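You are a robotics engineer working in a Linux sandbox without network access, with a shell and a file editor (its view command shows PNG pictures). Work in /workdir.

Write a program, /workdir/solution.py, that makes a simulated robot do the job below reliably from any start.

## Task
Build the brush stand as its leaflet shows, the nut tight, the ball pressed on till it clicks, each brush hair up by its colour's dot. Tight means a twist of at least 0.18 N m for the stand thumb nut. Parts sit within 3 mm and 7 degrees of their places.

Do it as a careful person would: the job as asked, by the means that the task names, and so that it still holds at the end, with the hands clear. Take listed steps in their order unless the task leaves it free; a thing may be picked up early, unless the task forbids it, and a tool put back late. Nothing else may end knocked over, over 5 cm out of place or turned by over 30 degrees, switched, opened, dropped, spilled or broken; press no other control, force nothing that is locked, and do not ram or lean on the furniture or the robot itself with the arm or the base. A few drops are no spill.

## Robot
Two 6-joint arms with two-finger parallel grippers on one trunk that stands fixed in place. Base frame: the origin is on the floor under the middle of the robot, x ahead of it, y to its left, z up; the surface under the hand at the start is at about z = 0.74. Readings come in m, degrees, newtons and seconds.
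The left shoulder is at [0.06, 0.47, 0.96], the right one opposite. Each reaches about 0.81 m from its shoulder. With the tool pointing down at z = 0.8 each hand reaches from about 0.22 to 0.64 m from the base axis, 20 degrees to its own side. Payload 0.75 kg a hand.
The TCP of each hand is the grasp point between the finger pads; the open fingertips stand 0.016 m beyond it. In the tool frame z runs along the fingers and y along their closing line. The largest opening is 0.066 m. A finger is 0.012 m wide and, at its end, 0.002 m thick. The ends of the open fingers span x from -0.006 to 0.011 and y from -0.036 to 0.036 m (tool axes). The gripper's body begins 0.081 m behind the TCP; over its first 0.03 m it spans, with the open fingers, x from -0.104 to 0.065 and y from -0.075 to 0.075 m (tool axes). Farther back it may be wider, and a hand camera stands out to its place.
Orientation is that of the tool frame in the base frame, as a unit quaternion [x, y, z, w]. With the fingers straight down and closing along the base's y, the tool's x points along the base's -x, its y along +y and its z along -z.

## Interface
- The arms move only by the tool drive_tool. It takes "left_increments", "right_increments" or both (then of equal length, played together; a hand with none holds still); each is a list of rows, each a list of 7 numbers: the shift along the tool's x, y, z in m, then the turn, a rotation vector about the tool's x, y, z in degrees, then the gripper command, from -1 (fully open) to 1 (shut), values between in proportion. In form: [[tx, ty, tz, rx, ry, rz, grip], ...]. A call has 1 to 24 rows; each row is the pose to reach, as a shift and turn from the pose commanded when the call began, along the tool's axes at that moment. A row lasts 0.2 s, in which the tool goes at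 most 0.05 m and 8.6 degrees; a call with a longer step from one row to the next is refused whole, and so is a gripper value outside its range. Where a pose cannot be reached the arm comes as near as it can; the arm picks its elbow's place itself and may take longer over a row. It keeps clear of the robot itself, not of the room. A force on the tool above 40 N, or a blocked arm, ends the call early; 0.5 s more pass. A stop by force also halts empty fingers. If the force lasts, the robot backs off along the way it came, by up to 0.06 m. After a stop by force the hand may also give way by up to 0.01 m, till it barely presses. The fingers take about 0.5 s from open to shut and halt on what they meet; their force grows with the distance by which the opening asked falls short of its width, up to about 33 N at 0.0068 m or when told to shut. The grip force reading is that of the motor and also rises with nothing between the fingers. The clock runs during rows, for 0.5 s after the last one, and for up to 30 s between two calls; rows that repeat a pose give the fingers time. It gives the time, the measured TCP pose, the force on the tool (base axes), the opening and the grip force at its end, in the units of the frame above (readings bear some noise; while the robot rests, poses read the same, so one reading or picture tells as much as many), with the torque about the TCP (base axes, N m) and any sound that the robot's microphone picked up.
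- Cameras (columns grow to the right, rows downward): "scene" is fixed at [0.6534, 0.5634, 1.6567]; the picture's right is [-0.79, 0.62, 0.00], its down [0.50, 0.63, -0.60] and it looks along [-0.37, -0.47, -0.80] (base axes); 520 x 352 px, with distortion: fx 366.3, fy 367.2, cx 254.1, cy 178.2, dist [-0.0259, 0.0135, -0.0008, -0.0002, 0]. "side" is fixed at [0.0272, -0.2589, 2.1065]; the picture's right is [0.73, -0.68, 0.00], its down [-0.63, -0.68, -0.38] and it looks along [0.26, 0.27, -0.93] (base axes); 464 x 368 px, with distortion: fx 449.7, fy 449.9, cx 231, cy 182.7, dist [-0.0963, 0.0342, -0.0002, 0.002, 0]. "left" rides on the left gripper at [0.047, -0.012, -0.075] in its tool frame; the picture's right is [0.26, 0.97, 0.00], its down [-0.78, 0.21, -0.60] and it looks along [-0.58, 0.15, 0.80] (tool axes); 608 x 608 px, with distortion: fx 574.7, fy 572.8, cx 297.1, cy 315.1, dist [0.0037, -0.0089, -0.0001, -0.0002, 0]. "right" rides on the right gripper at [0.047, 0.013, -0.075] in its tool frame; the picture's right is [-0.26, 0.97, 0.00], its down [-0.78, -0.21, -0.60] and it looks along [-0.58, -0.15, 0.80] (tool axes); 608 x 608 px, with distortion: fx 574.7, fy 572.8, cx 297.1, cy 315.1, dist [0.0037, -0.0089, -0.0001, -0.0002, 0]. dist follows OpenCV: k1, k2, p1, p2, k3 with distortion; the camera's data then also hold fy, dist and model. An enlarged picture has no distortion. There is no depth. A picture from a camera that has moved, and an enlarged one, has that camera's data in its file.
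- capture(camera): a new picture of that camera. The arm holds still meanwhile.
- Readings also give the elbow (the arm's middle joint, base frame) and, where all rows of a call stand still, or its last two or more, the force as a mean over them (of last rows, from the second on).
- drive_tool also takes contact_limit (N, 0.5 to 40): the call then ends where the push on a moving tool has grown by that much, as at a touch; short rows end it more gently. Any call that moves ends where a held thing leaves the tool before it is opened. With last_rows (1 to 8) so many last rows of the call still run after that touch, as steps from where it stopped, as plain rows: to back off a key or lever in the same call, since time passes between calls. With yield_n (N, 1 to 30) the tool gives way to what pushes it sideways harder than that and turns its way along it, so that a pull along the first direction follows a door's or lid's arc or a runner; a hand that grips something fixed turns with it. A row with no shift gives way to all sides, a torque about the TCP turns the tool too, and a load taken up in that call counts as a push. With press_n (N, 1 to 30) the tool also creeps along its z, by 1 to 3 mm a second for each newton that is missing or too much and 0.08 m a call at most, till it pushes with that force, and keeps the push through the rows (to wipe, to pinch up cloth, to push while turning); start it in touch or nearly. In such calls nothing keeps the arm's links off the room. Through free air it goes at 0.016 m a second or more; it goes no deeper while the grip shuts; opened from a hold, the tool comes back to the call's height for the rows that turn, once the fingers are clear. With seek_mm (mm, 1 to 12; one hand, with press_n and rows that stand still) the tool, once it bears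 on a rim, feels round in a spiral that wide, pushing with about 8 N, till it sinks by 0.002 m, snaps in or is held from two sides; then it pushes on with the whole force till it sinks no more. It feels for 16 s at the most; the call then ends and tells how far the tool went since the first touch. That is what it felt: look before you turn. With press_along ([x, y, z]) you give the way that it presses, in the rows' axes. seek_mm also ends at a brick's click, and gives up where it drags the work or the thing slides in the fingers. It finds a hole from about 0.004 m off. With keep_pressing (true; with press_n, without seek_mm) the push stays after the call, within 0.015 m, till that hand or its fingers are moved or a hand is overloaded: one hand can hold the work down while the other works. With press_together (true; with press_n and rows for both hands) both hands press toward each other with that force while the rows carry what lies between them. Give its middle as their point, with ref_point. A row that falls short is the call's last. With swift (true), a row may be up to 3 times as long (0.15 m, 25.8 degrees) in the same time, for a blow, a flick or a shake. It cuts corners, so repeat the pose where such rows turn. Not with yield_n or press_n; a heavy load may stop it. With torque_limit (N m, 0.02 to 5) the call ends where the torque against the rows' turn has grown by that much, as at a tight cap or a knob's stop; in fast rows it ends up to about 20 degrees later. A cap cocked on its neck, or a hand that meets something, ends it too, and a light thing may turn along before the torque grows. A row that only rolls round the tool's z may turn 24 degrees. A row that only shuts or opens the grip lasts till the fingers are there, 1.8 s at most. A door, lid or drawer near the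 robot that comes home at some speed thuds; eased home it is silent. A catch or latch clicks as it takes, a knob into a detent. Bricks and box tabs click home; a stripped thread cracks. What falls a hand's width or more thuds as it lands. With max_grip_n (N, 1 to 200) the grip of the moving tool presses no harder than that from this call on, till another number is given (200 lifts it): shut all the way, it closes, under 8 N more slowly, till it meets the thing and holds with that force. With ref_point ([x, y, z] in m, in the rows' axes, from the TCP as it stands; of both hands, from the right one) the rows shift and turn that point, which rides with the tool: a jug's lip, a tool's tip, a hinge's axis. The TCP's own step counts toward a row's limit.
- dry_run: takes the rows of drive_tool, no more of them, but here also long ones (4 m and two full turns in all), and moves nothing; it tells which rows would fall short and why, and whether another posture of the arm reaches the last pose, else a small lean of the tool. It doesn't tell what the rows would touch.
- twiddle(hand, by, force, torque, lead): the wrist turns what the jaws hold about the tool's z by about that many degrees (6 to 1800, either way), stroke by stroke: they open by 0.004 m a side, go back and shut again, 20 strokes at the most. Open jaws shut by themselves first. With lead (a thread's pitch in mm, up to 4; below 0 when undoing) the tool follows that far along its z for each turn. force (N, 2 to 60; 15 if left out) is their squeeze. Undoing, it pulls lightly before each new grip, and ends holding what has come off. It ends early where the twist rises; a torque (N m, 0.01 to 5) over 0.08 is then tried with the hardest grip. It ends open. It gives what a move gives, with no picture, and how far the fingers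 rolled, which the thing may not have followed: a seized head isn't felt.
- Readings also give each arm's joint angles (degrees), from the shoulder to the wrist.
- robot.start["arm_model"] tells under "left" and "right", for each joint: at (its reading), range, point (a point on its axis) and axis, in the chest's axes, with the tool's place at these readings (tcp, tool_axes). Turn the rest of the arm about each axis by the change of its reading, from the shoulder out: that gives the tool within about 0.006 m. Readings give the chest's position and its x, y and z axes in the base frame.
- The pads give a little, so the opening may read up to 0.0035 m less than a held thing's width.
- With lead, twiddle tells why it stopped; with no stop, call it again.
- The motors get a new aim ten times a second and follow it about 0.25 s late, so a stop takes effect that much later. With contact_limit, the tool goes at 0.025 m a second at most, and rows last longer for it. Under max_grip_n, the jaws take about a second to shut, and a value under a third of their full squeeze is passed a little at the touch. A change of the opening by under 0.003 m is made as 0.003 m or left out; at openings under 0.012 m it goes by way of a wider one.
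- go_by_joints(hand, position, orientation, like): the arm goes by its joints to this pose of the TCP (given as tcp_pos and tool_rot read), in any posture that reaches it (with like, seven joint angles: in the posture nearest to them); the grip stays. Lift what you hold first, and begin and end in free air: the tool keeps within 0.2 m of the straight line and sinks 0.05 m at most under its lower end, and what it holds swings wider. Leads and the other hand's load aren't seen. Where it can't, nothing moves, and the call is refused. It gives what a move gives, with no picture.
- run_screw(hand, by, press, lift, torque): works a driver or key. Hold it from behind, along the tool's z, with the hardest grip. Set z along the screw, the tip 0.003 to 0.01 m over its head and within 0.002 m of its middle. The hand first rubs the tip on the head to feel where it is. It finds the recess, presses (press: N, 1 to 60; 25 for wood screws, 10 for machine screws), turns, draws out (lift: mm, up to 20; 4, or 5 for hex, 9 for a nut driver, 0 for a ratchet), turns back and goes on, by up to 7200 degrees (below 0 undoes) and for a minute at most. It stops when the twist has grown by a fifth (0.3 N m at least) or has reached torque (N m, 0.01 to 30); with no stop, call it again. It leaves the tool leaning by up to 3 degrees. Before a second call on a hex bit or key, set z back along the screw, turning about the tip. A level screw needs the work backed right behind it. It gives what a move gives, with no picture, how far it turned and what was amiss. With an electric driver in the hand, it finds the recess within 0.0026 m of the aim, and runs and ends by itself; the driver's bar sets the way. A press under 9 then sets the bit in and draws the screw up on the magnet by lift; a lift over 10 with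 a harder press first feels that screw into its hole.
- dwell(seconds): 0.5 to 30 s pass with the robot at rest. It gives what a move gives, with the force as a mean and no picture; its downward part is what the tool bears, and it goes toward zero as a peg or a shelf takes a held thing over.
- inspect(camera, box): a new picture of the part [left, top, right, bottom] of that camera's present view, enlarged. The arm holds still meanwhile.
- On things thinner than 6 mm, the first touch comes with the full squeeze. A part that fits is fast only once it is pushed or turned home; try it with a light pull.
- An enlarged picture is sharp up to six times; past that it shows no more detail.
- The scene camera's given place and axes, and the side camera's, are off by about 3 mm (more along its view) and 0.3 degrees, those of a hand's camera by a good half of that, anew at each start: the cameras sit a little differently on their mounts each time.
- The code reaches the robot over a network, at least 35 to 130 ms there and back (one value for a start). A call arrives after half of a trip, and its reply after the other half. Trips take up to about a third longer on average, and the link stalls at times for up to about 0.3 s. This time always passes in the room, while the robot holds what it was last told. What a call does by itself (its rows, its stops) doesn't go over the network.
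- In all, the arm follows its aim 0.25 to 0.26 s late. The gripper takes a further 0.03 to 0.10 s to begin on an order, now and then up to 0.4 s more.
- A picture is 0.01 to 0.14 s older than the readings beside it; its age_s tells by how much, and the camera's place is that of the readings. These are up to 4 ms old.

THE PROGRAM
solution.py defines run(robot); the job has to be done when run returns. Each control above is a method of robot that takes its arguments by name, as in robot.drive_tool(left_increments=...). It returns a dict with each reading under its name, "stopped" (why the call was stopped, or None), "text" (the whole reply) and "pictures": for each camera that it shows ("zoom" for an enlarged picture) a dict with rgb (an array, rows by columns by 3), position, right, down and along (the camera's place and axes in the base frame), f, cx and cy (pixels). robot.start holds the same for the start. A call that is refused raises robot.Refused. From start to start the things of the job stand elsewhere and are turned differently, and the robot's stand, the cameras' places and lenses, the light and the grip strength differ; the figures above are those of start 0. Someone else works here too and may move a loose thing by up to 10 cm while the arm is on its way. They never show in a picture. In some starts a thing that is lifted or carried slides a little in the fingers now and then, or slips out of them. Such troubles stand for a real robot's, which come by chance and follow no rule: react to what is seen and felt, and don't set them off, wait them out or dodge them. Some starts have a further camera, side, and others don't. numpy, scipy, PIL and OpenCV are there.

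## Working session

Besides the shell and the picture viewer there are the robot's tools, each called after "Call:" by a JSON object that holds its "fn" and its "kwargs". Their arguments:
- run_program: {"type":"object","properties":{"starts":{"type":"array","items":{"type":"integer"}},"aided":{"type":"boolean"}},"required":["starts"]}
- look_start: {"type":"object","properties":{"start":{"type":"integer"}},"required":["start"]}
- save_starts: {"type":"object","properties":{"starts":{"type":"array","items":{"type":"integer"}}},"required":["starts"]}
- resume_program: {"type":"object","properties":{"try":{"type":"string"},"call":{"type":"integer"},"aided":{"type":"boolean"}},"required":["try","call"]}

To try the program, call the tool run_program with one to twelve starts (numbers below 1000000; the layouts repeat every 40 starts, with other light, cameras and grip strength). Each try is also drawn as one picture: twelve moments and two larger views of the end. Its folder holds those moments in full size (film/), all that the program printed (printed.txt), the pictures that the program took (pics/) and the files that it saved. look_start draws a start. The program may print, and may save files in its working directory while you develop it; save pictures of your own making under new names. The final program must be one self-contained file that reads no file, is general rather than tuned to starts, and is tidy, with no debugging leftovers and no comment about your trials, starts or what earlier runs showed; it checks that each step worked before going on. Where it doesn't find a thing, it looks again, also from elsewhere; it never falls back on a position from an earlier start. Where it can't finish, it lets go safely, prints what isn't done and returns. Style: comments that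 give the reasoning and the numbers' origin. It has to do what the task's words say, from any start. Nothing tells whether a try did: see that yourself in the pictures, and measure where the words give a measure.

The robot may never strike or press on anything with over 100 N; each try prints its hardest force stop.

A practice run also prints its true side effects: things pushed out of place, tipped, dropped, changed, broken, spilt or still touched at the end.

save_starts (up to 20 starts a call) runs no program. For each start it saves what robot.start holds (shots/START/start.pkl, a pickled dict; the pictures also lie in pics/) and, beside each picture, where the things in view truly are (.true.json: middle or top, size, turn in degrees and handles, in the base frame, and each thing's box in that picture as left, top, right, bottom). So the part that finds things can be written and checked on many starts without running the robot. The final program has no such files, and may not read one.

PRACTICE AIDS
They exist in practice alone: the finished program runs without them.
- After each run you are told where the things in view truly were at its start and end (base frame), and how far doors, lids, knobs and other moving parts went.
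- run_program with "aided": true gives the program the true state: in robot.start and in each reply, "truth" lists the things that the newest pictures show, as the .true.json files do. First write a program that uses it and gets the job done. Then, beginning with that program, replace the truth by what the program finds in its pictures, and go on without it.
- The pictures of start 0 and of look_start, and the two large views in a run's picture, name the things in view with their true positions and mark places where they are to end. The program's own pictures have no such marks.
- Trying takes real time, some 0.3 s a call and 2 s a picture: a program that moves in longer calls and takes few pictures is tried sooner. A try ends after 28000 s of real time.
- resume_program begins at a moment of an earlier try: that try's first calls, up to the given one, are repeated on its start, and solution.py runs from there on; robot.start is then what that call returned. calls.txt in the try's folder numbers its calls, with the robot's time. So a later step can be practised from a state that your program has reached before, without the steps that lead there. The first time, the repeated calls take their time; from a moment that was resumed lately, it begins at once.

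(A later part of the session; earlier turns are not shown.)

```bash
cd /workdir && ls && wc -l src/*.py && cat src/a_geometry.py src/b_kinematics.py src/c_shapes.py
```

```text
__pycache__
dev
last.sh
mk.sh
mkd.sh
mont.py
o.sh
pics
py
runs
s2.txt
shots
solution.py
src
src_bak_0900
start0
summ.py
summ.txt
   108 src/a_geometry.py
    91 src/b_kinematics.py
   199 src/c_shapes.py
   238 src/d_vision.py
   326 src/e_arm.py
   149 src/f_kit.py
   311 src/g_finding.py
   145 src/h_planning.py
   268 src/i_bench.py
   422 src/j_job.py
     4 src/z_run.py
  2261 total
import collections
import contextlib
import functools
import itertools
import math

import cv2
import numpy as np
from scipy.linalg import block_diag
from scipy.ndimage import gaussian_filter
from scipy.optimize import least_squares
from scipy.spatial.distance import cdist
from scipy.spatial.transform import Rotation

MM = 0.001
DEG = math.pi / 180
X, Y, Z = np.eye(3)


# ---------------------------------------------------------------------------
# Poses (4 x 4 matrices; metres and radians throughout)
# ---------------------------------------------------------------------------

def first(items):
    return items[0]


def norm(vector):
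    return float(np.linalg.norm(vector))


def unit(vectors):
    return vectors / np.maximum(np.linalg.norm(vectors, axis=-1, keepdims=True), 1e-12)


def wrap(angle, period=2 * math.pi):
    return (angle + period / 2) % period - period / 2


def heading(vector):
    return math.atan2(vector[1], vector[0])


def level(azimuth):
    return np.array([math.cos(azimuth), math.sin(azimuth), 0.0])


def between(a, b):
    return math.atan2(norm(np.cross(a, b)), float(np.dot(a, b)))


def turn(vector):
    return cv2.Rodrigues(np.array(vector, float))[0]


def turn_vector(rotation):
    return Rotation.from_matrix(rotation[:3, :3]).as_rotvec()


def swing(a, b):
    """The smallest rotation that takes direction a to direction b."""
    axis = np.cross(a, b)
    if norm(axis) < 1e-9:
        axis = np.cross(a, X if abs(a[0]) < 0.9 else Y)
    return turn(unit(axis) * between(a, b))


def pose(rotation=None, position=(0, 0, 0)):
    result = np.eye(4)
    if rotation is not None:
        result[:3, :3] = rotation
    result[:3, 3] = position
    return result


def inverse(frame):
    return pose(frame[:3, :3].T, -frame[:3, :3].T @ frame[:3, 3])


def apply(frame, points):
    return np.asarray(points, float) @ frame[:3, :3].T + frame[:3, 3]


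def shifted(frame, shift):
    return pose(frame[:3, :3], frame[:3, 3] + shift)


def nudged(frame, step):
    """The frame shifted by step[:3] and turned about its own origin by step[3:]."""
    return pose(turn(step[3:]) @ frame[:3, :3], frame[:3, 3] + step[:3])


def difference(a, b):
    """The step for which nudged(b, step) is a."""
    return np.r_[a[:3, 3] - b[:3, 3], turn_vector(a[:3, :3] @ b[:3, :3].T)]


def grid(sides, step):
    """Points that fill a level rectangle about the origin, indexed by x and y."""
    xs, ys = (step * np.arange(-(side / 2 // step), side / 2 // step + 1) for side in sides)
    return np.stack(np.broadcast_arrays(xs[:, None], ys[None], 0.0), -1)


def tool_axes(azimuth, tilt, roll=0.0):
    """Fingers down, then raised by tilt towards azimuth; the camera is on the near side."""
    return turn(azimuth * Z) @ turn(-tilt * Y) @ np.diag([-1.0, 1.0, -1.0]) @ turn(roll * Z)


# ---------------------------------------------------------------------------
# The arm's kinematics, about its shoulder (lengths and ranges: arm_model)
# ---------------------------------------------------------------------------

UPPER_ARM = np.array([0.05955, 0.0, 0.3])
FOREARM = 0.3
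HAND = 0.1997
WIDEST = 0.066
FINGER_TIP = 16 * MM
FINGER_MIDDLE = 2.7 * MM
# The stretched arm spans 0.606 m; the last 5 mm are left for corrections.
LONGEST_SPAN = 0.601
# The joints' ranges, less 3 degrees for the same purpose.
LOWEST = np.array([-172, -101, 5, -172, -102, -172]) * DEG
HIGHEST = np.array([172, 67, 175, 172, 123, 172]) * DEG


def about_z(angle):
    c, s = math.cos(angle), math.sin(angle)
    return np.array([[c, -s, 0.0], [s, c, 0.0], [0.0, 0.0, 1.0]])


def about_y(angle):
    c, s = math.cos(angle), math.sin(angle)
    return np.array([[c, 0.0, s], [0.0, 1.0, 0.0], [-s, 0.0, c]])


def links(joints):
    """The tool's pose, the elbow, the wrist and the six joint axes."""
    waist = about_z(joints[0])
    upper = waist @ about_y(joints[1])
    fore = upper @ about_y(joints[2]) @ about_z(joints[3])
    hand = fore @ about_y(joints[4]) @ about_z(joints[5])
    elbow = upper @ UPPER_ARM
    wrist = elbow + FOREARM * fore[:, 2]
    axes = np.array([Z, waist[:, 1], waist[:, 1], fore[:, 2], fore[:, 1], hand[:, 2]])
    return pose(hand, wrist + HAND * hand[:, 2]), elbow, wrist, axes


def postures(tool):
    """The elbow-up postures (none, one or two) that put the tool at this pose."""
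    x, y, z = tool[:3, 3] - HAND * tool[:3, 2]
    out = math.hypot(x, y)
    span = math.hypot(out, z)
    if span > LONGEST_SPAN or out < 0.07:
        return []
    upper, crook = math.hypot(UPPER_ARM[0], UPPER_ARM[2]), math.atan2(UPPER_ARM[0], UPPER_ARM[2])
    bend = math.acos((span ** 2 - upper ** 2 - FOREARM ** 2) / (2 * upper * FOREARM))
    waist = math.atan2(y, x)
    shoulder = math.atan2(out, z) - math.atan2(FOREARM * math.sin(bend), upper + FOREARM * math.cos(bend)) - crook
    elbow = bend + crook
    rest = (about_z(waist) @ about_y(shoulder + elbow)).T @ tool[:3, :3]
    roll, pitch = math.atan2(rest[1, 2], rest[0, 2]), math.acos(max(-1.0, min(1.0, rest[2, 2])))
    spin = math.atan2(rest[2, 1], -rest[2, 0])
    both = (np.array([waist, shoulder, elbow, roll, pitch, spin]),
            np.array([waist, shoulder, elbow, wrap(roll + math.pi), -pitch, wrap(spin + math.pi)]))
    return [joints for joints in both if (joints > LOWEST).all() and (joints < HIGHEST).all()]


def sparing_wrist(corners):
    """A way through these postures on which only the wrist's pitch moves while that is under 10 degrees.

    The robot is given poses, and near a straight wrist these don't tell how the forearm is to roll.
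    """
    def bent(joints, like):
        sense = math.copysign(1, like[4])
        return np.r_[joints[:4], sense * max(sense * joints[4], 10 * DEG), joints[5]]

    way = [corners[0]]
    for a, b in zip(corners, corners[1:]):
        crossing = [bent(a + (b - a) * a[4] / (a[4] - b[4]), end) for end in (a, b)] if a[4] * b[4] < 0 else []
        for joints in (bent(a, a), *crossing, bent(b, b), b):
            if not np.array_equal(joints, way[-1]):
                way.append(joints)
    return way


def gravity_torques(joints, push=0.0):
    """What the links' weight puts on each joint, in N m, while the fingertips push down with that force.

    The masses are those usual for an arm of this size.
    """
    tool, elbow, wrist, axes = links(joints)
    weights = np.r_[9.81 * np.array([0.0, 0.79, 0.32, 0.41, 0.115, 0.59]), -push]
    middles = np.array([0 * elbow, 0.69 * elbow, elbow + 0.35 * (wrist - elbow), elbow + 0.84 * (wrist - elbow),
                        *apply(tool, [(0, 0, -0.153), (-0.024, 0, -0.078), (FINGER_MIDDLE, 0, FINGER_TIP)])])
    pivots = np.array([0 * elbow, 0 * elbow, elbow, wrist, wrist, wrist])
    levers = np.array([weights[k:] @ (middles[k:] - pivots[k]) for k in range(6)])
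    return axes[:, 1] * levers[:, 0] - axes[:, 0] * levers[:, 1]


# ---------------------------------------------------------------------------
# Shapes: what a thing looks like from anywhere, and the room it takes
# ---------------------------------------------------------------------------

def circle(centre, radius, count, axes=(X, Y)):
    """Points and tangents round a circle."""
    angles = (np.arange(count)[:, None] + 0.5) * 2 * math.pi / count
    outward = np.cos(angles) * axes[0] + np.sin(angles) * axes[1]
    return centre + radius * outward, np.cos(angles) * axes[1] - np.sin(angles) * axes[0]


def line(start, end, count):
    """Points and tangents along a line; the ends are left out, for corners blur."""
    return start + np.linspace(0.12, 0.88, count)[:, None] * (end - start), np.tile(unit(end - start), (count, 1))


def around(corners, count):
    """Evenly spaced points and tangents round a polygon."""
    sides = np.roll(corners, -1, axis=0) - corners
    ends = np.cumsum(np.linalg.norm(sides, axis=1))
    along = (np.arange(count) + 0.5) / count * ends[-1]
    side = np.searchsorted(ends, along)
    return (corners + sides)[side] - (ends[side] - along)[:, None] * unit(sides)[side], unit(sides)[side]


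def square(half, height):
    return [np.array([x * half, y * half, height]) for x, y in ((1, 1), (-1, 1), (-1, -1), (1, -1))]


def square_edges(half, height, count=10):
    corners = square(half, height)
    return [line(corners[k - 1], corners[k], count) for k in range(4)]


def station(index, radius, height):
    """One of the eight places round the post; they lie half a step off its flats."""
    return radius * level((22.5 + 45 * index) * DEG) + height * Z


def station_circles(radius, height, size, count=14):
    return [circle(station(k, radius, height), size, count) for k in range(8)]


class Turned:
    """A turned part: its profile as (radius, height) in mm, anticlockwise from below.

    The origin is the middle of its underside. sharp is the stretch of the
    profile that shows clear limbs and, unless told otherwise, a rim at each
    corner; marks are further edges on the part. A smooth part is convex and
    shows only its silhouette and marks.
    """

    CELL = 0.2 * MM
    BORDER = 15 * MM

    def __init__(self, profile, marks=(), sharp=slice(None), rims=True, smooth=False):
        self.profile = np.array(profile, float) * MM
        self.sharp = [] if smooth else self.profile[sharp]
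        self.mesh = np.vstack([circle(z * Z, r, 32)[0] for r, z in self.profile]) if smooth else None
        self.radius, self.height = self.profile.max(0)
        self.middle = 0.5 * self.height * Z
        self.size = math.hypot(self.radius, self.height / 2)
        self.edges = list(marks) + [circle(z * Z, r, 72 if r > 20 * MM else 44 if r > 5.5 * MM else 14)
                                    for r, z in self.sharp if r > 0 and rims]
        rings = np.vstack([np.linspace(a, b, 1 + int(norm(b - a) / (8 * MM)), endpoint=False)
                           for a, b in zip(self.profile, np.roll(self.profile, -1, axis=0))])
        self.skin = np.vstack([circle(z * Z, r, 4 + int(r / (1.2 * MM)))[0] for r, z in rings])
        columns, rows = ((self.profile.max(0) + [self.BORDER, 2 * self.BORDER]) / self.CELL).astype(int)
        filled = np.zeros((rows, columns), np.uint8)
        cv2.fillPoly(filled, [np.round((self.profile + [0, self.BORDER]) / self.CELL).astype(np.int32)], 1)
        self.depths = self.CELL * (cv2.distanceTransform(1 - filled, cv2.DIST_L2, 5)
                                   - np.maximum(cv2.distanceTransform(filled, cv2.DIST_L2, 5) - 1, 0))
        self.tops = np.where(filled.any(0), self.CELL * (rows - 1 - filled[::-1].argmax(0)) - self.BORDER, -1)

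    def top(self, points):
        """The height of its top over or under points; far below where it has none."""
        across = np.hypot(points[..., 0], points[..., 1]) / self.CELL
        return self.tops[np.minimum(across.astype(int), len(self.tops) - 1)]

    def distance(self, points):
        """How far points are from the surface; below zero inside."""
        across = np.hypot(points[..., 0], points[..., 1]) / self.CELL
        up = (points[..., 2] + self.BORDER) / self.CELL
        row, column = np.clip(up, 0, len(self.depths) - 1), np.minimum(across, self.depths.shape[1] - 1)
        beyond = self.CELL * np.hypot(across - column, up - row)
        return self.depths[(row + 0.5).astype(int), (column + 0.5).astype(int)] + beyond

    def hides(self, points, eye):
        """Which points this shape hides from the eye."""
        rays = eye - points
        flat = np.maximum((rays[:, :2] ** 2).sum(1), 1e-12)
        nearest = -(points[:, :2] * rays[:, :2]).sum(1) / flat
        half = np.sqrt(np.maximum(nearest ** 2 + (self.radius ** 2 - (points[:, :2] ** 2).sum(1)) / flat, 0))
        ends = (np.array([[0], [self.height]]) - points[:, 2]) / np.where(rays[:, 2] == 0, 1e-12, rays[:, 2])
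        enters = np.maximum.reduce([nearest - half, ends.min(0), 0 * half])
        leaves = np.minimum.reduce([nearest + half, ends.max(0), 0 * half + 1])
        crossing = enters < leaves
        along = enters[crossing, None] + np.linspace(0.02, 0.98, 24) * (leaves - enters)[crossing, None]
        samples = points[crossing, None] + along[..., None] * rays[crossing, None]
        crossing[crossing] = (self.distance(samples) < -0.5 * self.CELL).any(1)
        return crossing

    def outline(self, eye):
        """Points and tangents of all edges and limbs as from the eye, and which of them show."""
        edges = list(self.edges)
        if self.mesh is not None:
            rays = (self.mesh - eye) @ swing(Z, self.middle - eye)
            corners = self.mesh[cv2.convexHull(np.float32(rays[:, :2] / rays[:, 2:]), returnPoints=False)[:, 0]]
            edges.append(around(corners, 90))
        real = [True] * len(edges)
        for (r0, z0), (r1, z1) in zip(self.sharp, self.sharp[1:]):
            if z1 > z0 and r0 > 0 and r1 > 0:
                cosine = (r0 + (r1 - r0) * (eye[2] - z0) / (z1 - z0)) / max(math.hypot(*eye[:2]), 1e-9)
                for sense in (-1, 1):
                    side = level(heading(eye) + sense * math.acos(np.clip(cosine, -1, 1)))
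                    count = 12 if z1 - z0 > 17 * MM else 6 if z1 - z0 > 3.5 * MM else 2
                    edges.append(line(r0 * side + z0 * Z, r1 * side + z1 * Z, count))
                    real.append(abs(cosine) < 0.95)
        points, tangents = (np.vstack(column) for column in zip(*edges))
        return points, tangents, np.repeat(real, [len(edge[0]) for edge in edges]) & ~self.hides(points, eye)


class Group:
    """Several things taken as one shape, in the frame of the first."""

    def __init__(self, things):
        self.members = [(thing.shape, inverse(things[0].frame) @ thing.frame) for thing in things]
        self.middle, self.radius = things[0].shape.middle, things[0].shape.radius

    def outline(self, eye):
        columns = []
        for shape, place in self.members:
            points, tangents, shown = shape.outline(apply(inverse(place), eye))
            points = apply(place, points)
            for other, there in self.members:
                if other is not shape:
                    shown &= ~other.hides(apply(inverse(there), points), apply(inverse(there), eye))
            columns.append((points, tangents @ place[:3, :3].T, shown))
        return [np.concatenate(column) for column in zip(*columns)]


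class Block:
    """A box about its middle."""

    def __init__(self, sides):
        self.half = np.array(sides) / 2
        self.middle = np.zeros(3)
        self.size = norm(self.half)

    def distance(self, points):
        beyond = abs(points) - self.half
        return np.linalg.norm(np.maximum(beyond, 0), axis=-1) + np.minimum(beyond.max(-1), 0)

    def top(self, points):
        return np.where((abs(points[..., :2]) < self.half[:2]).all(-1), self.half[2], -1)

    def hides(self, points, eye):
        # A millimetre is taken off each side, so that what lies against the box stays in sight.
        slabs = (np.array([[[-1]], [[1]]]) * (self.half - MM) - points) / (eye - points + 1e-12)
        return np.maximum(slabs.min(0).max(1), 0) < np.minimum(slabs.max(0).min(1), 1)


class Slab(Block):
    """A box that things lie on. It hides nothing, so a guess that is a little low keeps its whole outline."""

    def hides(self, points, eye):
        return np.zeros(len(points), bool)


class Cluster:
    """An arm as an obstacle to the other: its balls, the mere points among them thinned out.

    They are made 15 mm fatter, for near itself the robot would steer off the commanded path.
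    """

    middle, size = np.zeros(3), 9.0

    def __init__(self, balls):
        self.balls = np.vstack([balls[balls[:, 3] > 0] + (0, 0, 0, 15 * MM), balls[balls[:, 3] == 0][::5] + (0, 0, 0, 5 * MM)])

    def distance(self, points):
        return (cdist(points, self.balls[:, :3]) - self.balls[:, 3]).min(1)


class Thing:
    """A shape with a name, a paint and, once it has been seen, a place. The fingers may come close to some."""

    def __init__(self, name, shape, frame=None, close=False, paint=None):
        self.name, self.shape, self.frame, self.close, self.paint = name, shape, frame, close, paint

    @property
    def middle(self):
        return apply(self.frame, self.shape.middle)

    @property
    def axis(self):
        return self.frame[:3, 2]
```

```bash
cd /workdir && cat src/d_vision.py src/e_arm.py
```

```text
# ---------------------------------------------------------------------------
# Pictures, and fitting shapes to their edges
# ---------------------------------------------------------------------------

def camera_pose(picture):
    axes = np.c_[picture["right"], picture["down"], picture["along"]]
    return pose(Rotation.from_matrix(axes).as_matrix(), picture["position"])


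def finger_corners(opening, sense, height):
    """The corners of one finger's cross-section at this height along the tool's z.

    The tip is centred 2.7 mm off the TCP and the finger flares by 0.3 mm per
    mm behind it, as its outline in the hand cameras shows.
    """
    back = FINGER_TIP - height
    half = 5.6 * MM + 0.3 * back
    inner, outer = opening / 2 + 0.02 * back, opening / 2 + 2.7 * MM + 0.31 * back
    return np.array([(FINGER_MIDDLE + x, sense * y, height)
                     for x, y in ((-half, inner), (half, inner), (half, outer), (-half, outer))])


class View:
    """A hand camera's picture with its calibrated pose.

    The lens distorts by about a tenth of a pixel, so it is taken as a pinhole.
    """

    def __init__(self, picture, arm):
        self.rgb = np.ascontiguousarray(picture["rgb"], np.uint8)
        self.focal = np.array([picture["f"], picture.get("fy") or picture["f"]])
        self.centre = np.array([picture["cx"], picture["cy"]])
        self.arm, self.joints, self.opening = arm, arm.joints, arm.opening
        self.reported = camera_pose(picture) @ inverse(arm.mount)
        self.grains, self.tones = {}, None
        self.relocate()

    def relocate(self):
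        """Take up the arm's latest calibration and blank out its fingers."""
        self.frame = self.arm.corrected(self.reported, self.joints) @ self.arm.true_mount
        self.eye = self.frame[:3, 3]
        self.free = np.zeros(self.rgb.shape[:2], np.uint8)
        self.free[4:-4, 4:-4] = 1
        self.blank_fingers(self.frame @ inverse(self.arm.true_mount), self.opening)

    def blank_fingers(self, tool, opening):
        band = int(2 * self.arm.mount_doubt * self.scale(tool[:3, 3])) + 1
        for sense in (-1, 1):
            corners = np.vstack([finger_corners(opening, sense, z) for z in (FINGER_TIP, -55 * MM)])
            hull = cv2.convexHull(self.pixels(apply(tool, corners)).astype(np.int32))
            cv2.fillPoly(self.free, [hull], 0)
            cv2.polylines(self.free, [hull], True, 0, min(band, 100))

    def pixels(self, points):
        local = (points - self.eye) @ self.frame[:3, :3]
        return self.centre + self.focal * local[..., :2] / np.maximum(local[..., 2:], 1e-3)

    def rays(self, pixels):
        flat = (np.asarray(pixels, float) - self.centre) / self.focal
        return unit(np.concatenate([flat, np.ones_like(flat[..., :1])], -1) @ self.frame[:3, :3].T)

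    def at_height(self, pixels, height):
        rays = self.rays(pixels)
        return self.eye + rays * (height - self.eye[2]) / np.minimum(rays[..., 2:], -1e-3)

    def scale(self, point):
        """Pixels per metre at this point."""
        return self.focal[0] / max(float((point - self.eye) @ self.frame[:3, 2]), 1e-3)

    def shows(self, pixels):
        return self.at(self.free, pixels) > 0

    def sees(self, points, others):
        """Which points are in the picture and not hidden by those other things."""
        shown = self.shows(self.pixels(points))
        rays = unit(points - self.eye)
        for other in others:
            towards = other.middle - self.eye
            if ((rays @ towards) ** 2 > towards @ towards - other.shape.size ** 2).any():
                back = inverse(other.frame)
                shown &= ~other.shape.hides(apply(back, points), apply(back, self.eye))
        return shown

    def colours(self, pixels):
        return sample(self.rgb, pixels)

    def balance(self, board):
        """Take out colour cast and exposure, with the board as a grey card: its commonest colour."""
        pixels = self.pixels(apply(board, grid(BOARD_SIDES, 20 * MM).reshape(-1, 3)))
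        colours = self.colours(pixels[self.shows(pixels)])
        alike = cdist(colours, colours) < 22
        if len(colours) > 60 and alike.sum(1).max() > 0.35 * len(colours):
            self.arm.gains = BOARD_GREY / np.maximum(colours[alike[alike.sum(1).argmax()]].mean(0), 1)
        self.tones = hsv(cv2.blur(self.rgb, (3, 3)) * np.float32(self.arm.gains))

    def painted(self, paint, pixels=None):
        """Whether the balanced picture shows this paint, at these pixels or at all of them."""
        hue, saturation, value = np.moveaxis(self.tones if pixels is None else self.at(self.tones, pixels), -1, 0)
        middle, spread, palest, fullest, darkest, brightest = PAINTS[paint]
        return ((abs(wrap(hue - middle, 360)) <= spread) & (palest <= saturation) & (saturation <= fullest)
                & (darkest <= value) & (value <= brightest))

    def at(self, image, pixels):
        limit = np.array(image.shape[1::-1]) - 1
        column, row = np.moveaxis(np.clip(pixels + 0.5, 0, limit).astype(int), -1, 0)
        return image[row, column]

    def edge_directions(self, shrink):
        """At each pixel of the shrunk picture, twice its edge's angle as a complex number up to 1 long."""
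        if shrink not in self.grains:
            small, free = (cv2.resize(image.astype(np.float32), None, fx=1 / shrink, fy=1 / shrink,
                                      interpolation=cv2.INTER_AREA) for image in (self.rgb, self.free))
            slopes = (cv2.Sobel(small, -1, 1, 0) + 1j * cv2.Sobel(small, -1, 0, 1)) / 8
            # Faint and strong edges count alike, once well above the grain.
            field = (slopes ** 2).sum(2) / ((abs(slopes) ** 2).sum(2) + 6.0 ** 2) * (free > 0.9)
            self.grains[shrink] = gaussian_filter(field.astype(np.complex64), 0.7)
        return self.grains[shrink]

    def outline(self, shape, frame, others=()):
        """The shape's visible edge points: in space, in the picture, and their normals there."""
        points, tangents, shown = shape.outline(apply(inverse(frame), self.eye))
        points, tangents = apply(frame, points[shown]), tangents[shown] @ frame[:3, :3].T
        pixels = self.pixels(points)
        shown = self.sees(points, others)
        along = unit(self.pixels(points + 0.1 * MM * tangents) - pixels)
        return points[shown], pixels[shown], np.c_[-along[shown, 1], along[shown, 0]]


def hsv(rgb):
    """Hue in degrees, saturation and value from 0 to 1, for colours in the last axis."""
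    rgb = np.asarray(rgb, np.float32)
    return cv2.cvtColor(rgb.reshape(1, -1, 3) / 255, cv2.COLOR_RGB2HSV).reshape(rgb.shape)


def sample(image, pixels):
    """The image's values between its pixels."""
    limit = np.array(image.shape[1::-1]) - 1.001
    pixels = np.clip(pixels, 0, limit)
    whole = pixels.astype(int)
    x, y = whole[..., 0], whole[..., 1]
    u, v = (pixels - whole)[..., :1], (pixels - whole)[..., 1:]
    return ((image[y, x] * (1 - u) + image[y, x + 1] * u) * (1 - v)
            + (image[y + 1, x] * (1 - u) + image[y + 1, x + 1] * u) * v)


def edge_offsets(view, pixels, normals, reach):
    """How far along its normal each point finds an edge, and how clear that is (0 to 1)."""
    steps = np.arange(-reach - 2, reach + 3)
    across = pixels[:, None] + steps[:, None] * normals[:, None]
    tangents = np.c_[normals[:, 1], -normals[:, 0]][:, None]
    profile = sum(view.colours(across + shift * tangents) for shift in (-1.3, 0, 1.3)) / 3
    slope = np.linalg.norm(profile[:, 2:] - profile[:, :-2], axis=2) / 2
    before, here, after = slope[:, :-2], slope[:, 1:-1], slope[:, 2:]
    # Grain makes slopes of up to about 2 levels a pixel; a ripple beside a
    # far stronger edge is the camera's sharpening.
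    peak = (here >= before) & (here > after) & (here > 2.0) & view.shows(across[:, 2:-2])
    peak &= here > 0.35 * cv2.dilate(slope, np.ones((1, 7)))[:, 1:-1]
    clearness = peak * here / (here + 6.0)
    best = np.argmax(clearness * np.exp(-0.5 * (steps[2:-2] / (0.8 * reach)) ** 2), axis=1)
    before, here, after, clearness = (a[np.arange(len(best)), best] for a in (before, here, after, clearness))
    return best - reach + 0.5 * (after - before) / np.maximum(2 * here - before - after, 1e-6), clearness


def match(shape, frame, view, reach, others=(), normal=None):
    """Slide a guess by up to reach to where its outline best matches the picture: (score, frame).

    It slides in the plane with this normal, or else across the line of sight.
    """
    middle = apply(frame, shape.middle)
    _, pixels, normals = view.outline(shape, frame, others)
    # About 25 pixels to the radius forgive a guess that is a few per cent or degrees out.
    shrink = max(1, round(view.scale(middle) * min(max(shape.radius, 10 * MM), 22 * MM) / 25))
    field = view.edge_directions(shrink)
    steps = int(min(reach * view.scale(middle) / shrink, 70)) + 1
    scores = np.zeros((2 * steps + 1,) * 2)
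    padded = np.pad(field, steps + 1)
    for (x, y), phase in zip(((pixels + 0.5) / shrink).astype(int) + 1, (normals[:, 0] - 1j * normals[:, 1]) ** 2):
        scores += (padded[y:y + 2 * steps + 1, x:x + 2 * steps + 1] * phase).real
    offset = (np.array(np.unravel_index(scores.argmax(), scores.shape)[::-1]) - steps) * shrink
    ray = view.rays(view.pixels(middle) + offset)
    normal = ray if normal is None else normal
    moved = view.eye + ray * ((middle - view.eye) @ normal) / (ray @ normal)
    return scores.max() / max(len(pixels), 40), shifted(frame, moved - middle)


class Fit:
    """A shape's pose fitted to the edges in one or more views.

    doubt is the guess's standard deviation: three shifts and three turns
    along the given axes, about the given pivot in the shape. support tells
    what share of the visible outline lies on an edge.

    Each view may show the shape shifted a little; slips are the shifts to begin
    with. Along the line of sight that is because the radius is known only to
    0.15 mm. Across it, the readings are good to 0.2 mm, and the calibration to
    0.4 mm more for each 0.1 m that a camera is away from the middle of all.
    """

    def __init__(self, shape, guess, views, doubt, others=(), axes=None, pivot=None, reach=6, slips=0):
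        pivot = shape.middle if pivot is None else pivot
        spin = np.kron(np.eye(2), np.eye(3) if axes is None else axes)
        sights = np.array([apply(guess, shape.middle) - view.eye for view in views])
        slips, slack = slips + 0 * sights, 0.2 * MM + 0.004 * norm(sights.std(0))
        prior = block_diag(spin @ np.diag(np.asarray(doubt, float) ** -2) @ spin.T,
                           *(np.linalg.inv(slack ** 2 * np.eye(3) + np.outer(depth, depth)) for depth in sights * 0.15 * MM / shape.radius))
        start = here = guess @ pose(position=pivot)
        for width in (reach, reach, 0.7 * reach, 0.5 * reach, 0.35 * reach, 2, 2, 2):
            width = max(2, round(width))
            slopes, offsets, clearness = zip(*(self.measure(shape, shifted(here, slip), pivot, view, others, width)
                                               for view, slip in zip(views, slips)))
            slopes = np.c_[np.vstack(slopes), block_diag(*(slope[:, :3] for slope in slopes))]
            offsets, clearness = np.concatenate(offsets), np.concatenate(clearness)
            moved, step = np.r_[difference(here, start), slips.ravel()], np.zeros(len(prior))
            for tolerance in (0.7 * width, 0.45 * width, 0.3 * width):
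                misses = offsets - slopes @ step
                # An edge point is good to about half a pixel.
                weights = clearness / (1 + (misses / tolerance) ** 2) ** 2 / 0.5 ** 2
                information = slopes.T @ (slopes * weights[:, None]) + prior
                step = np.linalg.solve(information, slopes.T @ (weights * offsets) - prior @ moved)
            here, slips = nudged(here, step[:6]), slips + step[6:].reshape(-1, 3)
        self.frame, self.covariance = here @ pose(position=-pivot), np.linalg.inv(information)[:6, :6]
        self.count, self.slip = len(offsets), np.linalg.norm(np.cross(slips, unit(sights)), axis=1).max() / slack
        self.hits = float((np.minimum(2 * clearness, 1) * (abs(offsets - slopes @ step) < 1.0)).sum())
        self.support = self.hits / max(self.count, 20)

    @staticmethod
    def measure(shape, here, pivot, view, others, width):
        """For each point of the outline: how its offset changes with the pose, that offset, and its clearness."""
        points, pixels, normals = view.outline(shape, here @ pose(position=-pivot), others)
        if not len(points):
            return np.zeros((0, 6)), np.zeros(0), np.zeros(0)
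        depth = (points - view.eye) @ view.frame[:3, 2]
        local = np.c_[normals * view.focal, -(normals * (pixels - view.centre)).sum(1)] / depth[:, None]
        slope = local @ view.frame[:3, :3].T
        offsets, clearness = edge_offsets(view, pixels, normals, width)
        return np.c_[slope, np.cross(points - here[:3, 3], slope)], np.where(clearness > 0, offsets, 0), clearness


# ---------------------------------------------------------------------------
# One arm: where it truly is, and moving it there without touching anything
# ---------------------------------------------------------------------------

# How far the readings may be out, as standard deviations: six joint zeros, the
# shoulder's place (3) and lean (2), the camera's place (3) and turn (3) on the hand.
ERROR_SIZES = np.r_[[0.4 * DEG] * 3, [2 * DEG] * 3, [4 * MM] * 3, [0.5 * DEG] * 2, [1.5 * MM] * 3, [0.15 * DEG] * 3]
# A joint rests off its command by a sag per N m of weight, and stops short of
# it by a friction band (both from commands against readings in free air).
SAG = np.array([0, 0.165, 0.1, 0.75, 0.3, 0.7]) * DEG
BAND = np.array([0.08, 0.3, 0.3, 0.16, 0.19, 0.18]) * DEG
BAND_PER_LOAD = np.array([0, 0.065, 0.03, 0, 0, 0]) * DEG


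class Trouble(Exception):
    """A step did not work; it may be tried again."""


@functools.lru_cache(maxsize=None)
def hand_balls(opening_mm, sign):
    """The hand as balls (x, y, z, radius) in the tool's frame, from pictures of it by the other hand."""
    balls = [(x, y, -86, 17) for x in (-11, 7) for y in range(-64, 65, 16)]
    balls += [(0, 0, -115, 36), (0, 0, -150, 32), (0, 0, -180, 32), (0, 0, -205, 32)]
    balls += [(-38, 0, -114, 15), (-68, 0, -120, 28), (-90, 0, -112, 28)]
    balls += [(35, -8 * sign, -90, 9), (54, -13 * sign, -82, 14)]
    balls += [(x, sense * (opening_mm / 2 + 14), -64, 14) for x in (-13, 3, 19) for sense in (-1, 1)]
    balls = list(np.array(balls) * MM)
    for sense, height in itertools.product((-1, 1), (16, 13, 9, 5, 0, -5, -11, -17, -24, -31, -39, -47, -55)):
        corners = finger_corners(opening_mm * MM, sense, height * MM)
        for start, end in zip(corners, np.roll(corners, 1, axis=0)):
            count = math.ceil(norm(end - start) / (7 * MM))
            balls += [(*point, 0) for point in np.linspace(start, end, count, endpoint=False)]
    return np.array(balls)


def gap(balls, things):
    """The least distance from these balls to those things."""
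    least = 1.0
    for thing in things:
        local = (balls[:, :3] - thing.frame[:3, 3]) @ thing.frame[:3, :3]
        near = ((local - thing.shape.middle) ** 2).sum(1) < (thing.shape.size + balls[:, 3] + min(least, 0.03)) ** 2
        if near.any():
            least = min(least, (thing.shape.distance(local[near]) - balls[near, 3]).min())
    return least


class Arm:
    def __init__(self, robot, side, obstacles):
        self.robot, self.side, self.obstacles = robot, side, obstacles
        self.sign = 1 if side == "left" else -1
        self.senses = np.array([-self.sign, 1, 1, -self.sign, 1, -self.sign])
        start = robot.start
        self.shoulder = np.round(np.add(start["chest position"], start["arm_model"][side]["point"][1]), 3)
        self.set_errors(np.zeros(len(ERROR_SIZES)))
        self.heard_snap = False
        self.read(start)
        self.mount = inverse(self.reported) @ camera_pose(start["pictures"][side])
        self.mount_doubt = 4 * MM
        self.gains = np.ones(3)
        self.other = None
        self.grip = -1.0
        self.load, self.in_hand = None, None
        self.command, self.aim, self.trend = self.joints, self.joints, np.zeros(6)
        self.command_known = False

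    # -- where the arm is

    def read(self, reply):
        self.reported = pose(Rotation.from_quat(reply[f"{self.side}_tool_rot"]).as_matrix(),
                             reply[f"{self.side}_tcp_pos"])
        self.joints = np.delete(reply[f"{self.side}_joint angles"], 2) * DEG * self.senses
        self.opening = reply[f"{self.side}_grip_width"]
        self.twist = reply[f"{self.side}_moment"][2]
        self.heard_snap |= "snap" in str(reply.get("heard"))

    def set_errors(self, errors):
        self.errors = errors
        self.base = pose(turn([*errors[9:11], 0]), self.shoulder + errors[6:9])

    def nominal(self, joints):
        return shifted(links(joints)[0], self.shoulder)

    def forward(self, joints):
        return self.base @ links(joints + self.errors[:6])[0]

    def corrected(self, reported, joints):
        """The true pose for a reported one; the pose reading is finer than the joints'."""
        return self.forward(joints) @ inverse(self.nominal(joints)) @ reported

    @property
    def tool(self):
        return self.corrected(self.reported, self.joints)

    @property
    def true_mount(self):
        return nudged(self.mount, self.errors[11:])

    # -- planning

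    def solutions(self, tool):
        return [joints - self.errors[:6] for joints in postures(inverse(self.base) @ tool)]

    def reach(self, tool, near=None):
        """The posture for a pose, nearest to near or else least twisted; None if there is none."""
        near = np.zeros(6) if near is None else near
        return min(self.solutions(tool), key=lambda joints: abs(joints - near).sum(), default=None)

    def straight(self, joints, goal, step=5 * MM):
        """Postures along the straight way from these joints to a pose; None if the arm can't follow it."""
        start = self.forward(joints)
        move = difference(goal, start)
        count = max(1, math.ceil(max(norm(move[:3]), 0.1 * norm(move[3:])) / step))
        path = [joints]
        for k in range(1, count + 1):
            path.append(self.reach(nudged(start, move * k / count), path[-1]))
            # A jump means that the wrist flips or passes its straight, singular posture.
            if path[-1] is None or abs(path[-1] - path[-2]).max() > 4 * DEG + 1.2 * DEG * step / MM:
                return None
        return path[1:]

    def arc(self, joints, centre, angle):
        """Postures that turn the tool about the upright through centre, as far as the arm can follow."""
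        start, path = self.forward(joints), [joints]
        for part in np.linspace(0, angle, math.ceil(abs(angle) / (6 * DEG)) + 1)[1:]:
            step = self.straight(path[-1], pose(about_z(part), centre) @ shifted(start, -centre), 15 * MM)
            if step is None:
                break
            path += step
        return path[1:]

    def looking(self, target, distance, azimuth, tilt, roll=0.0, row=-0.22):
        """The pose that shows the target in the upper part of the picture, clear of the fingers."""
        rotation = tool_axes(azimuth, tilt, roll)
        return pose(rotation, target - rotation @ apply(self.mount, distance * unit(np.array([0, row, 1.0]))))

    def balls(self, joints, opening=None, carried=None):
        """Arm, hand and what it carries (a shape and its pose in the hand) as balls in the room."""
        tool, elbow, wrist, _ = links(joints + self.errors[:6])
        hand = hand_balls(round((self.opening if opening is None else opening) / MM), self.sign)
        if carried:
            hand = np.vstack([hand, np.pad(apply(carried[1], carried[0].skin), ((0, 0), (0, 1)))])
        limbs = np.vstack([np.linspace(0 * elbow, elbow, 6), np.linspace(elbow, wrist, 10)])
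        points = apply(self.base, np.vstack([apply(tool, hand[:, :3]), limbs]))
        return np.c_[points, np.r_[hand[:, 3], [0.045] * 6, [0.032] * 10]]

    def bulk(self, joints):
        return Thing(f"{self.side} arm", Cluster(self.balls(joints, carried=self.carried)), np.eye(4))

    def surroundings(self):
        """All that the arm must keep off, the other arm included."""
        return self.obstacles() + [self.other.bulk(self.other.joints)]

    @property
    def carried(self):
        return (self.load.shape, self.in_hand) if self.load else None

    def route(self, goal):
        """Corners of a free way to a posture: direct, or with the shoulder raised, or by chance corners."""
        things, start = self.surroundings(), self.joints

        def room(joints):
            return gap(self.balls(joints, carried=self.carried), things)

        ends = [(self.forward(joints), room(joints)) for joints in (start, goal)]

        @functools.lru_cache(maxsize=None)
        def free(a, b):
            a, b = np.array(a), np.array(b)
            count = 2 + int(abs(b - a) @ (0.6, 0.6, 0.45, 0.2, 0.22, 0.12) / 0.015)
            for joints in np.linspace(a, b, count)[np.argsort(np.arange(count) % 5, kind="stable")]:
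                # Lagging joints stray by a centimetre, so keep 2 cm, but less where an end is that tight.
                tool = self.forward(joints)
                need = min(0.02, *(there - MM + 0.15 * norm(tool[:3, 3] - end[:3, 3]) for end, there in ends))
                if room(joints) < need:
                    return False
            return True

        lifts = [np.array(lift) * DEG for lift in ((0, 0, 0, 0, 0, 0), (0, -7, 0, 0, 0, 0), (0, -14, 8, 0, 0, 0),
                                                   (0, -22, 4, 0, 0, 0), (0, -38, 18, 0, 0, 0))]
        ways = [[start + lifts[a], goal + lifts[b]] for a, b in sorted(itertools.product(range(5), repeat=2), key=sum)]
        chance = np.random.default_rng(0)
        for early, late in ways * 8:
            ways.append([early, (early + late) / 2 + lifts[2] + chance.normal(0, 20 * DEG, 6), late])
        for way in ways:
            corners = sparing_wrist([start, *(np.clip(joints, LOWEST, HIGHEST) for joints in way), goal])
            if all(free(tuple(a), tuple(b)) for a, b in zip(corners, corners[1:])):
                return corners[1:]
        raise Trouble(f"no free way for the {self.side} arm")

    # -- moving

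    def jump(self, goal):
        """Go to a near posture by the joints. Unlike rows, this needs no knowledge of the last command."""
        joints = goal - SAG * gravity_torques(goal)
        tool = self.nominal(joints)
        self.check(joints, self.robot.go_by_joints(
            hand=self.side, position=tool[:3, 3].tolist(), orientation=Rotation.from_matrix(tool[:3, :3]).as_quat().tolist(),
            like=np.insert(joints * self.senses / DEG, 2, 0).tolist()))
        self.aim, self.command_known = goal, True

    def check(self, command, reply):
        """Take in a move's reply. If it stopped, fell short or took another posture, the command is unknown."""
        self.read(reply)
        self.command = command
        if reply["stopped"] or "out of reach" in reply["text"] or abs(self.joints - command).max() > 20 * DEG:
            self.command, self.aim, self.command_known = self.joints, self.joints, False
            raise Trouble(reply["stopped"] or f"the {self.side} arm did not get there")

    def follow(self, path, pace=1.0, rest=2, push=0.0, **options):
        """Drive through these postures, leading each joint by its sag and friction.

        push is a force with which the fingertips are to bear down.
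        """
        commands = [self.command]
        for joints in path:
            step = joints - self.aim
            self.trend = np.where(abs(step) > 0.02 * DEG, np.sign(step), self.trend)
            self.aim = joints
            load = gravity_torques(joints, push)
            goal = joints - SAG * load + self.trend * (BAND + BAND_PER_LOAD * abs(load))
            commands += self.rows_between(commands[-1], goal, pace)
        self.send(commands[1:] + commands[-1:] * rest, **options)

    def rows_between(self, start, goal, pace):
        """A joint move cut into rows that keep under a row's 0.05 m and 8.6 degrees."""
        count = 1
        while True:
            rows = np.linspace(start, goal, count + 1)
            poses = [self.nominal(joints) for joints in rows]
            steps = np.linalg.norm(np.reshape([difference(a, b) for a, b in zip(poses, poses[1:])], (-1, 2, 3)), axis=2)
            excess = max(*steps.max(0) / (0.04, 8 * DEG), abs(goal - start).max() / count / (14 * DEG)) / pace
            if excess <= 1:
                return list(rows[1:])
            count = math.ceil(count * excess)

    def send(self, commands, **options):
        for begin in range(0, len(commands), 24):
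            batch = commands[begin:begin + 24]
            back = inverse(self.nominal(self.command))
            steps = [back @ self.nominal(joints) for joints in batch]
            rows = [[*step[:3, 3].tolist(), *(turn_vector(step) / DEG).tolist(), self.grip] for step in steps]
            self.check(batch[-1], self.robot.drive_tool(**{f"{self.side}_increments": rows}, **options))

    def travel(self, goal):
        """Go to a posture through free air."""
        if not self.command_known:
            self.jump(self.joints)
        if not np.allclose(goal, self.aim):
            self.follow(self.route(goal), pace=0.8)

    def slide(self, goal, step=5 * MM, **options):
        """Go straight to a pose, a step to a row."""
        path = self.straight(self.aim, goal, step)
        if path is None:
            raise Trouble(f"the {self.side} arm can't go straight there")
        self.follow(path, **options)

    @property
    def aimed(self):
        return self.forward(self.aim)

    def move_to(self, goal, step=5 * MM, **options):
        """Slide to a pose, allowing for the amount by which the tool now misses its aim."""
        self.slide(nudged(goal, difference(self.aimed, self.tool)), step, **options)

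    def move_by(self, shift, step=5 * MM, **options):
        self.slide(shifted(self.aimed, shift), step, **options)

    def home_in(self, goal, tolerance):
        """Bring the load to a pose from above.

        Each arrival scatters by half a millimetre, and friction spoils small corrections.
        So it arrives anew, always from the same side, until one arrival is good.
        """
        aim = goal @ inverse(self.in_hand)
        run_up = 12 * MM * Z + 4 * MM * np.cross(Z, unit(goal[:3, 3] - self.shoulder))
        for attempt in range(1, 11):
            self.slide(shifted(aim, run_up), 7 * MM, rest=0)
            self.slide(aim, 3 * MM, rest=0)
            here = self.tool @ self.in_hand
            miss = difference(goal, here)
            if max(norm(miss[:2]) / tolerance, abs(miss[2]) / (2.5 * MM), norm(miss[3:]) / (1.5 * DEG)) < 0.4 + 0.07 * attempt:
                return
            aim = nudged(here, miss * max(1 / attempt, 0.4)) @ inverse(here) @ aim

    def wiggle(self, radius):
        """Once round a small level circle, which frees the joints' friction and a part on a chamfer."""
        ring = [shifted(self.aimed, shift) for shift in circle(0 * Z, radius, 8)[0]]
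        self.follow([joints for goal in ring if (joints := self.reach(goal, self.aim)) is not None] + [self.aim])

    def park(self):
        """Draw back in front of the own shoulder, out of the other arm's way."""
        self.travel(self.reach(pose(tool_axes(0, 0), self.shoulder + (0.2, 0, 0.12))))

    def open(self, width=WIDEST):
        grip = float(max(1 - 2 * width / WIDEST, -1))
        if grip != self.grip:
            self.grip = grip
            self.send([self.command] * 2)

    def shut(self):
        self.grip = 1.0
        self.send([self.command] * 4)

    def holds(self, part):
        """Whether the shut fingers stand as wide as the part; their pads give by up to 3.5 mm."""
        return self.grip == 1 and -4.5 * MM < self.opening - part.width < 1.5 * MM

    # -- looking

    def look(self):
        return View(self.robot.capture(camera=self.side)["pictures"][self.side], self)

    def look_closely(self, point, radius):
        """An enlarged picture of a ball of this radius about the point."""
        picture = self.robot.start["pictures"][self.side]
        width = picture["rgb"].shape[1]
        local = apply(inverse(self.tool @ self.true_mount), point)
        scale = picture["f"] / max(local[2], 0.02)
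        # Six times is as much as the camera resolves.
        half = int(np.clip(radius * scale, width / 12, width / 2))
        x, y = np.clip(local[:2] * scale + (picture["cx"], picture["cy"]), half, width - half).astype(int).tolist()
        reply = self.robot.inspect(camera=self.side, box=[x - half, y - half, x + half, y + half])
        return View(reply["pictures"]["zoom"], self)
```

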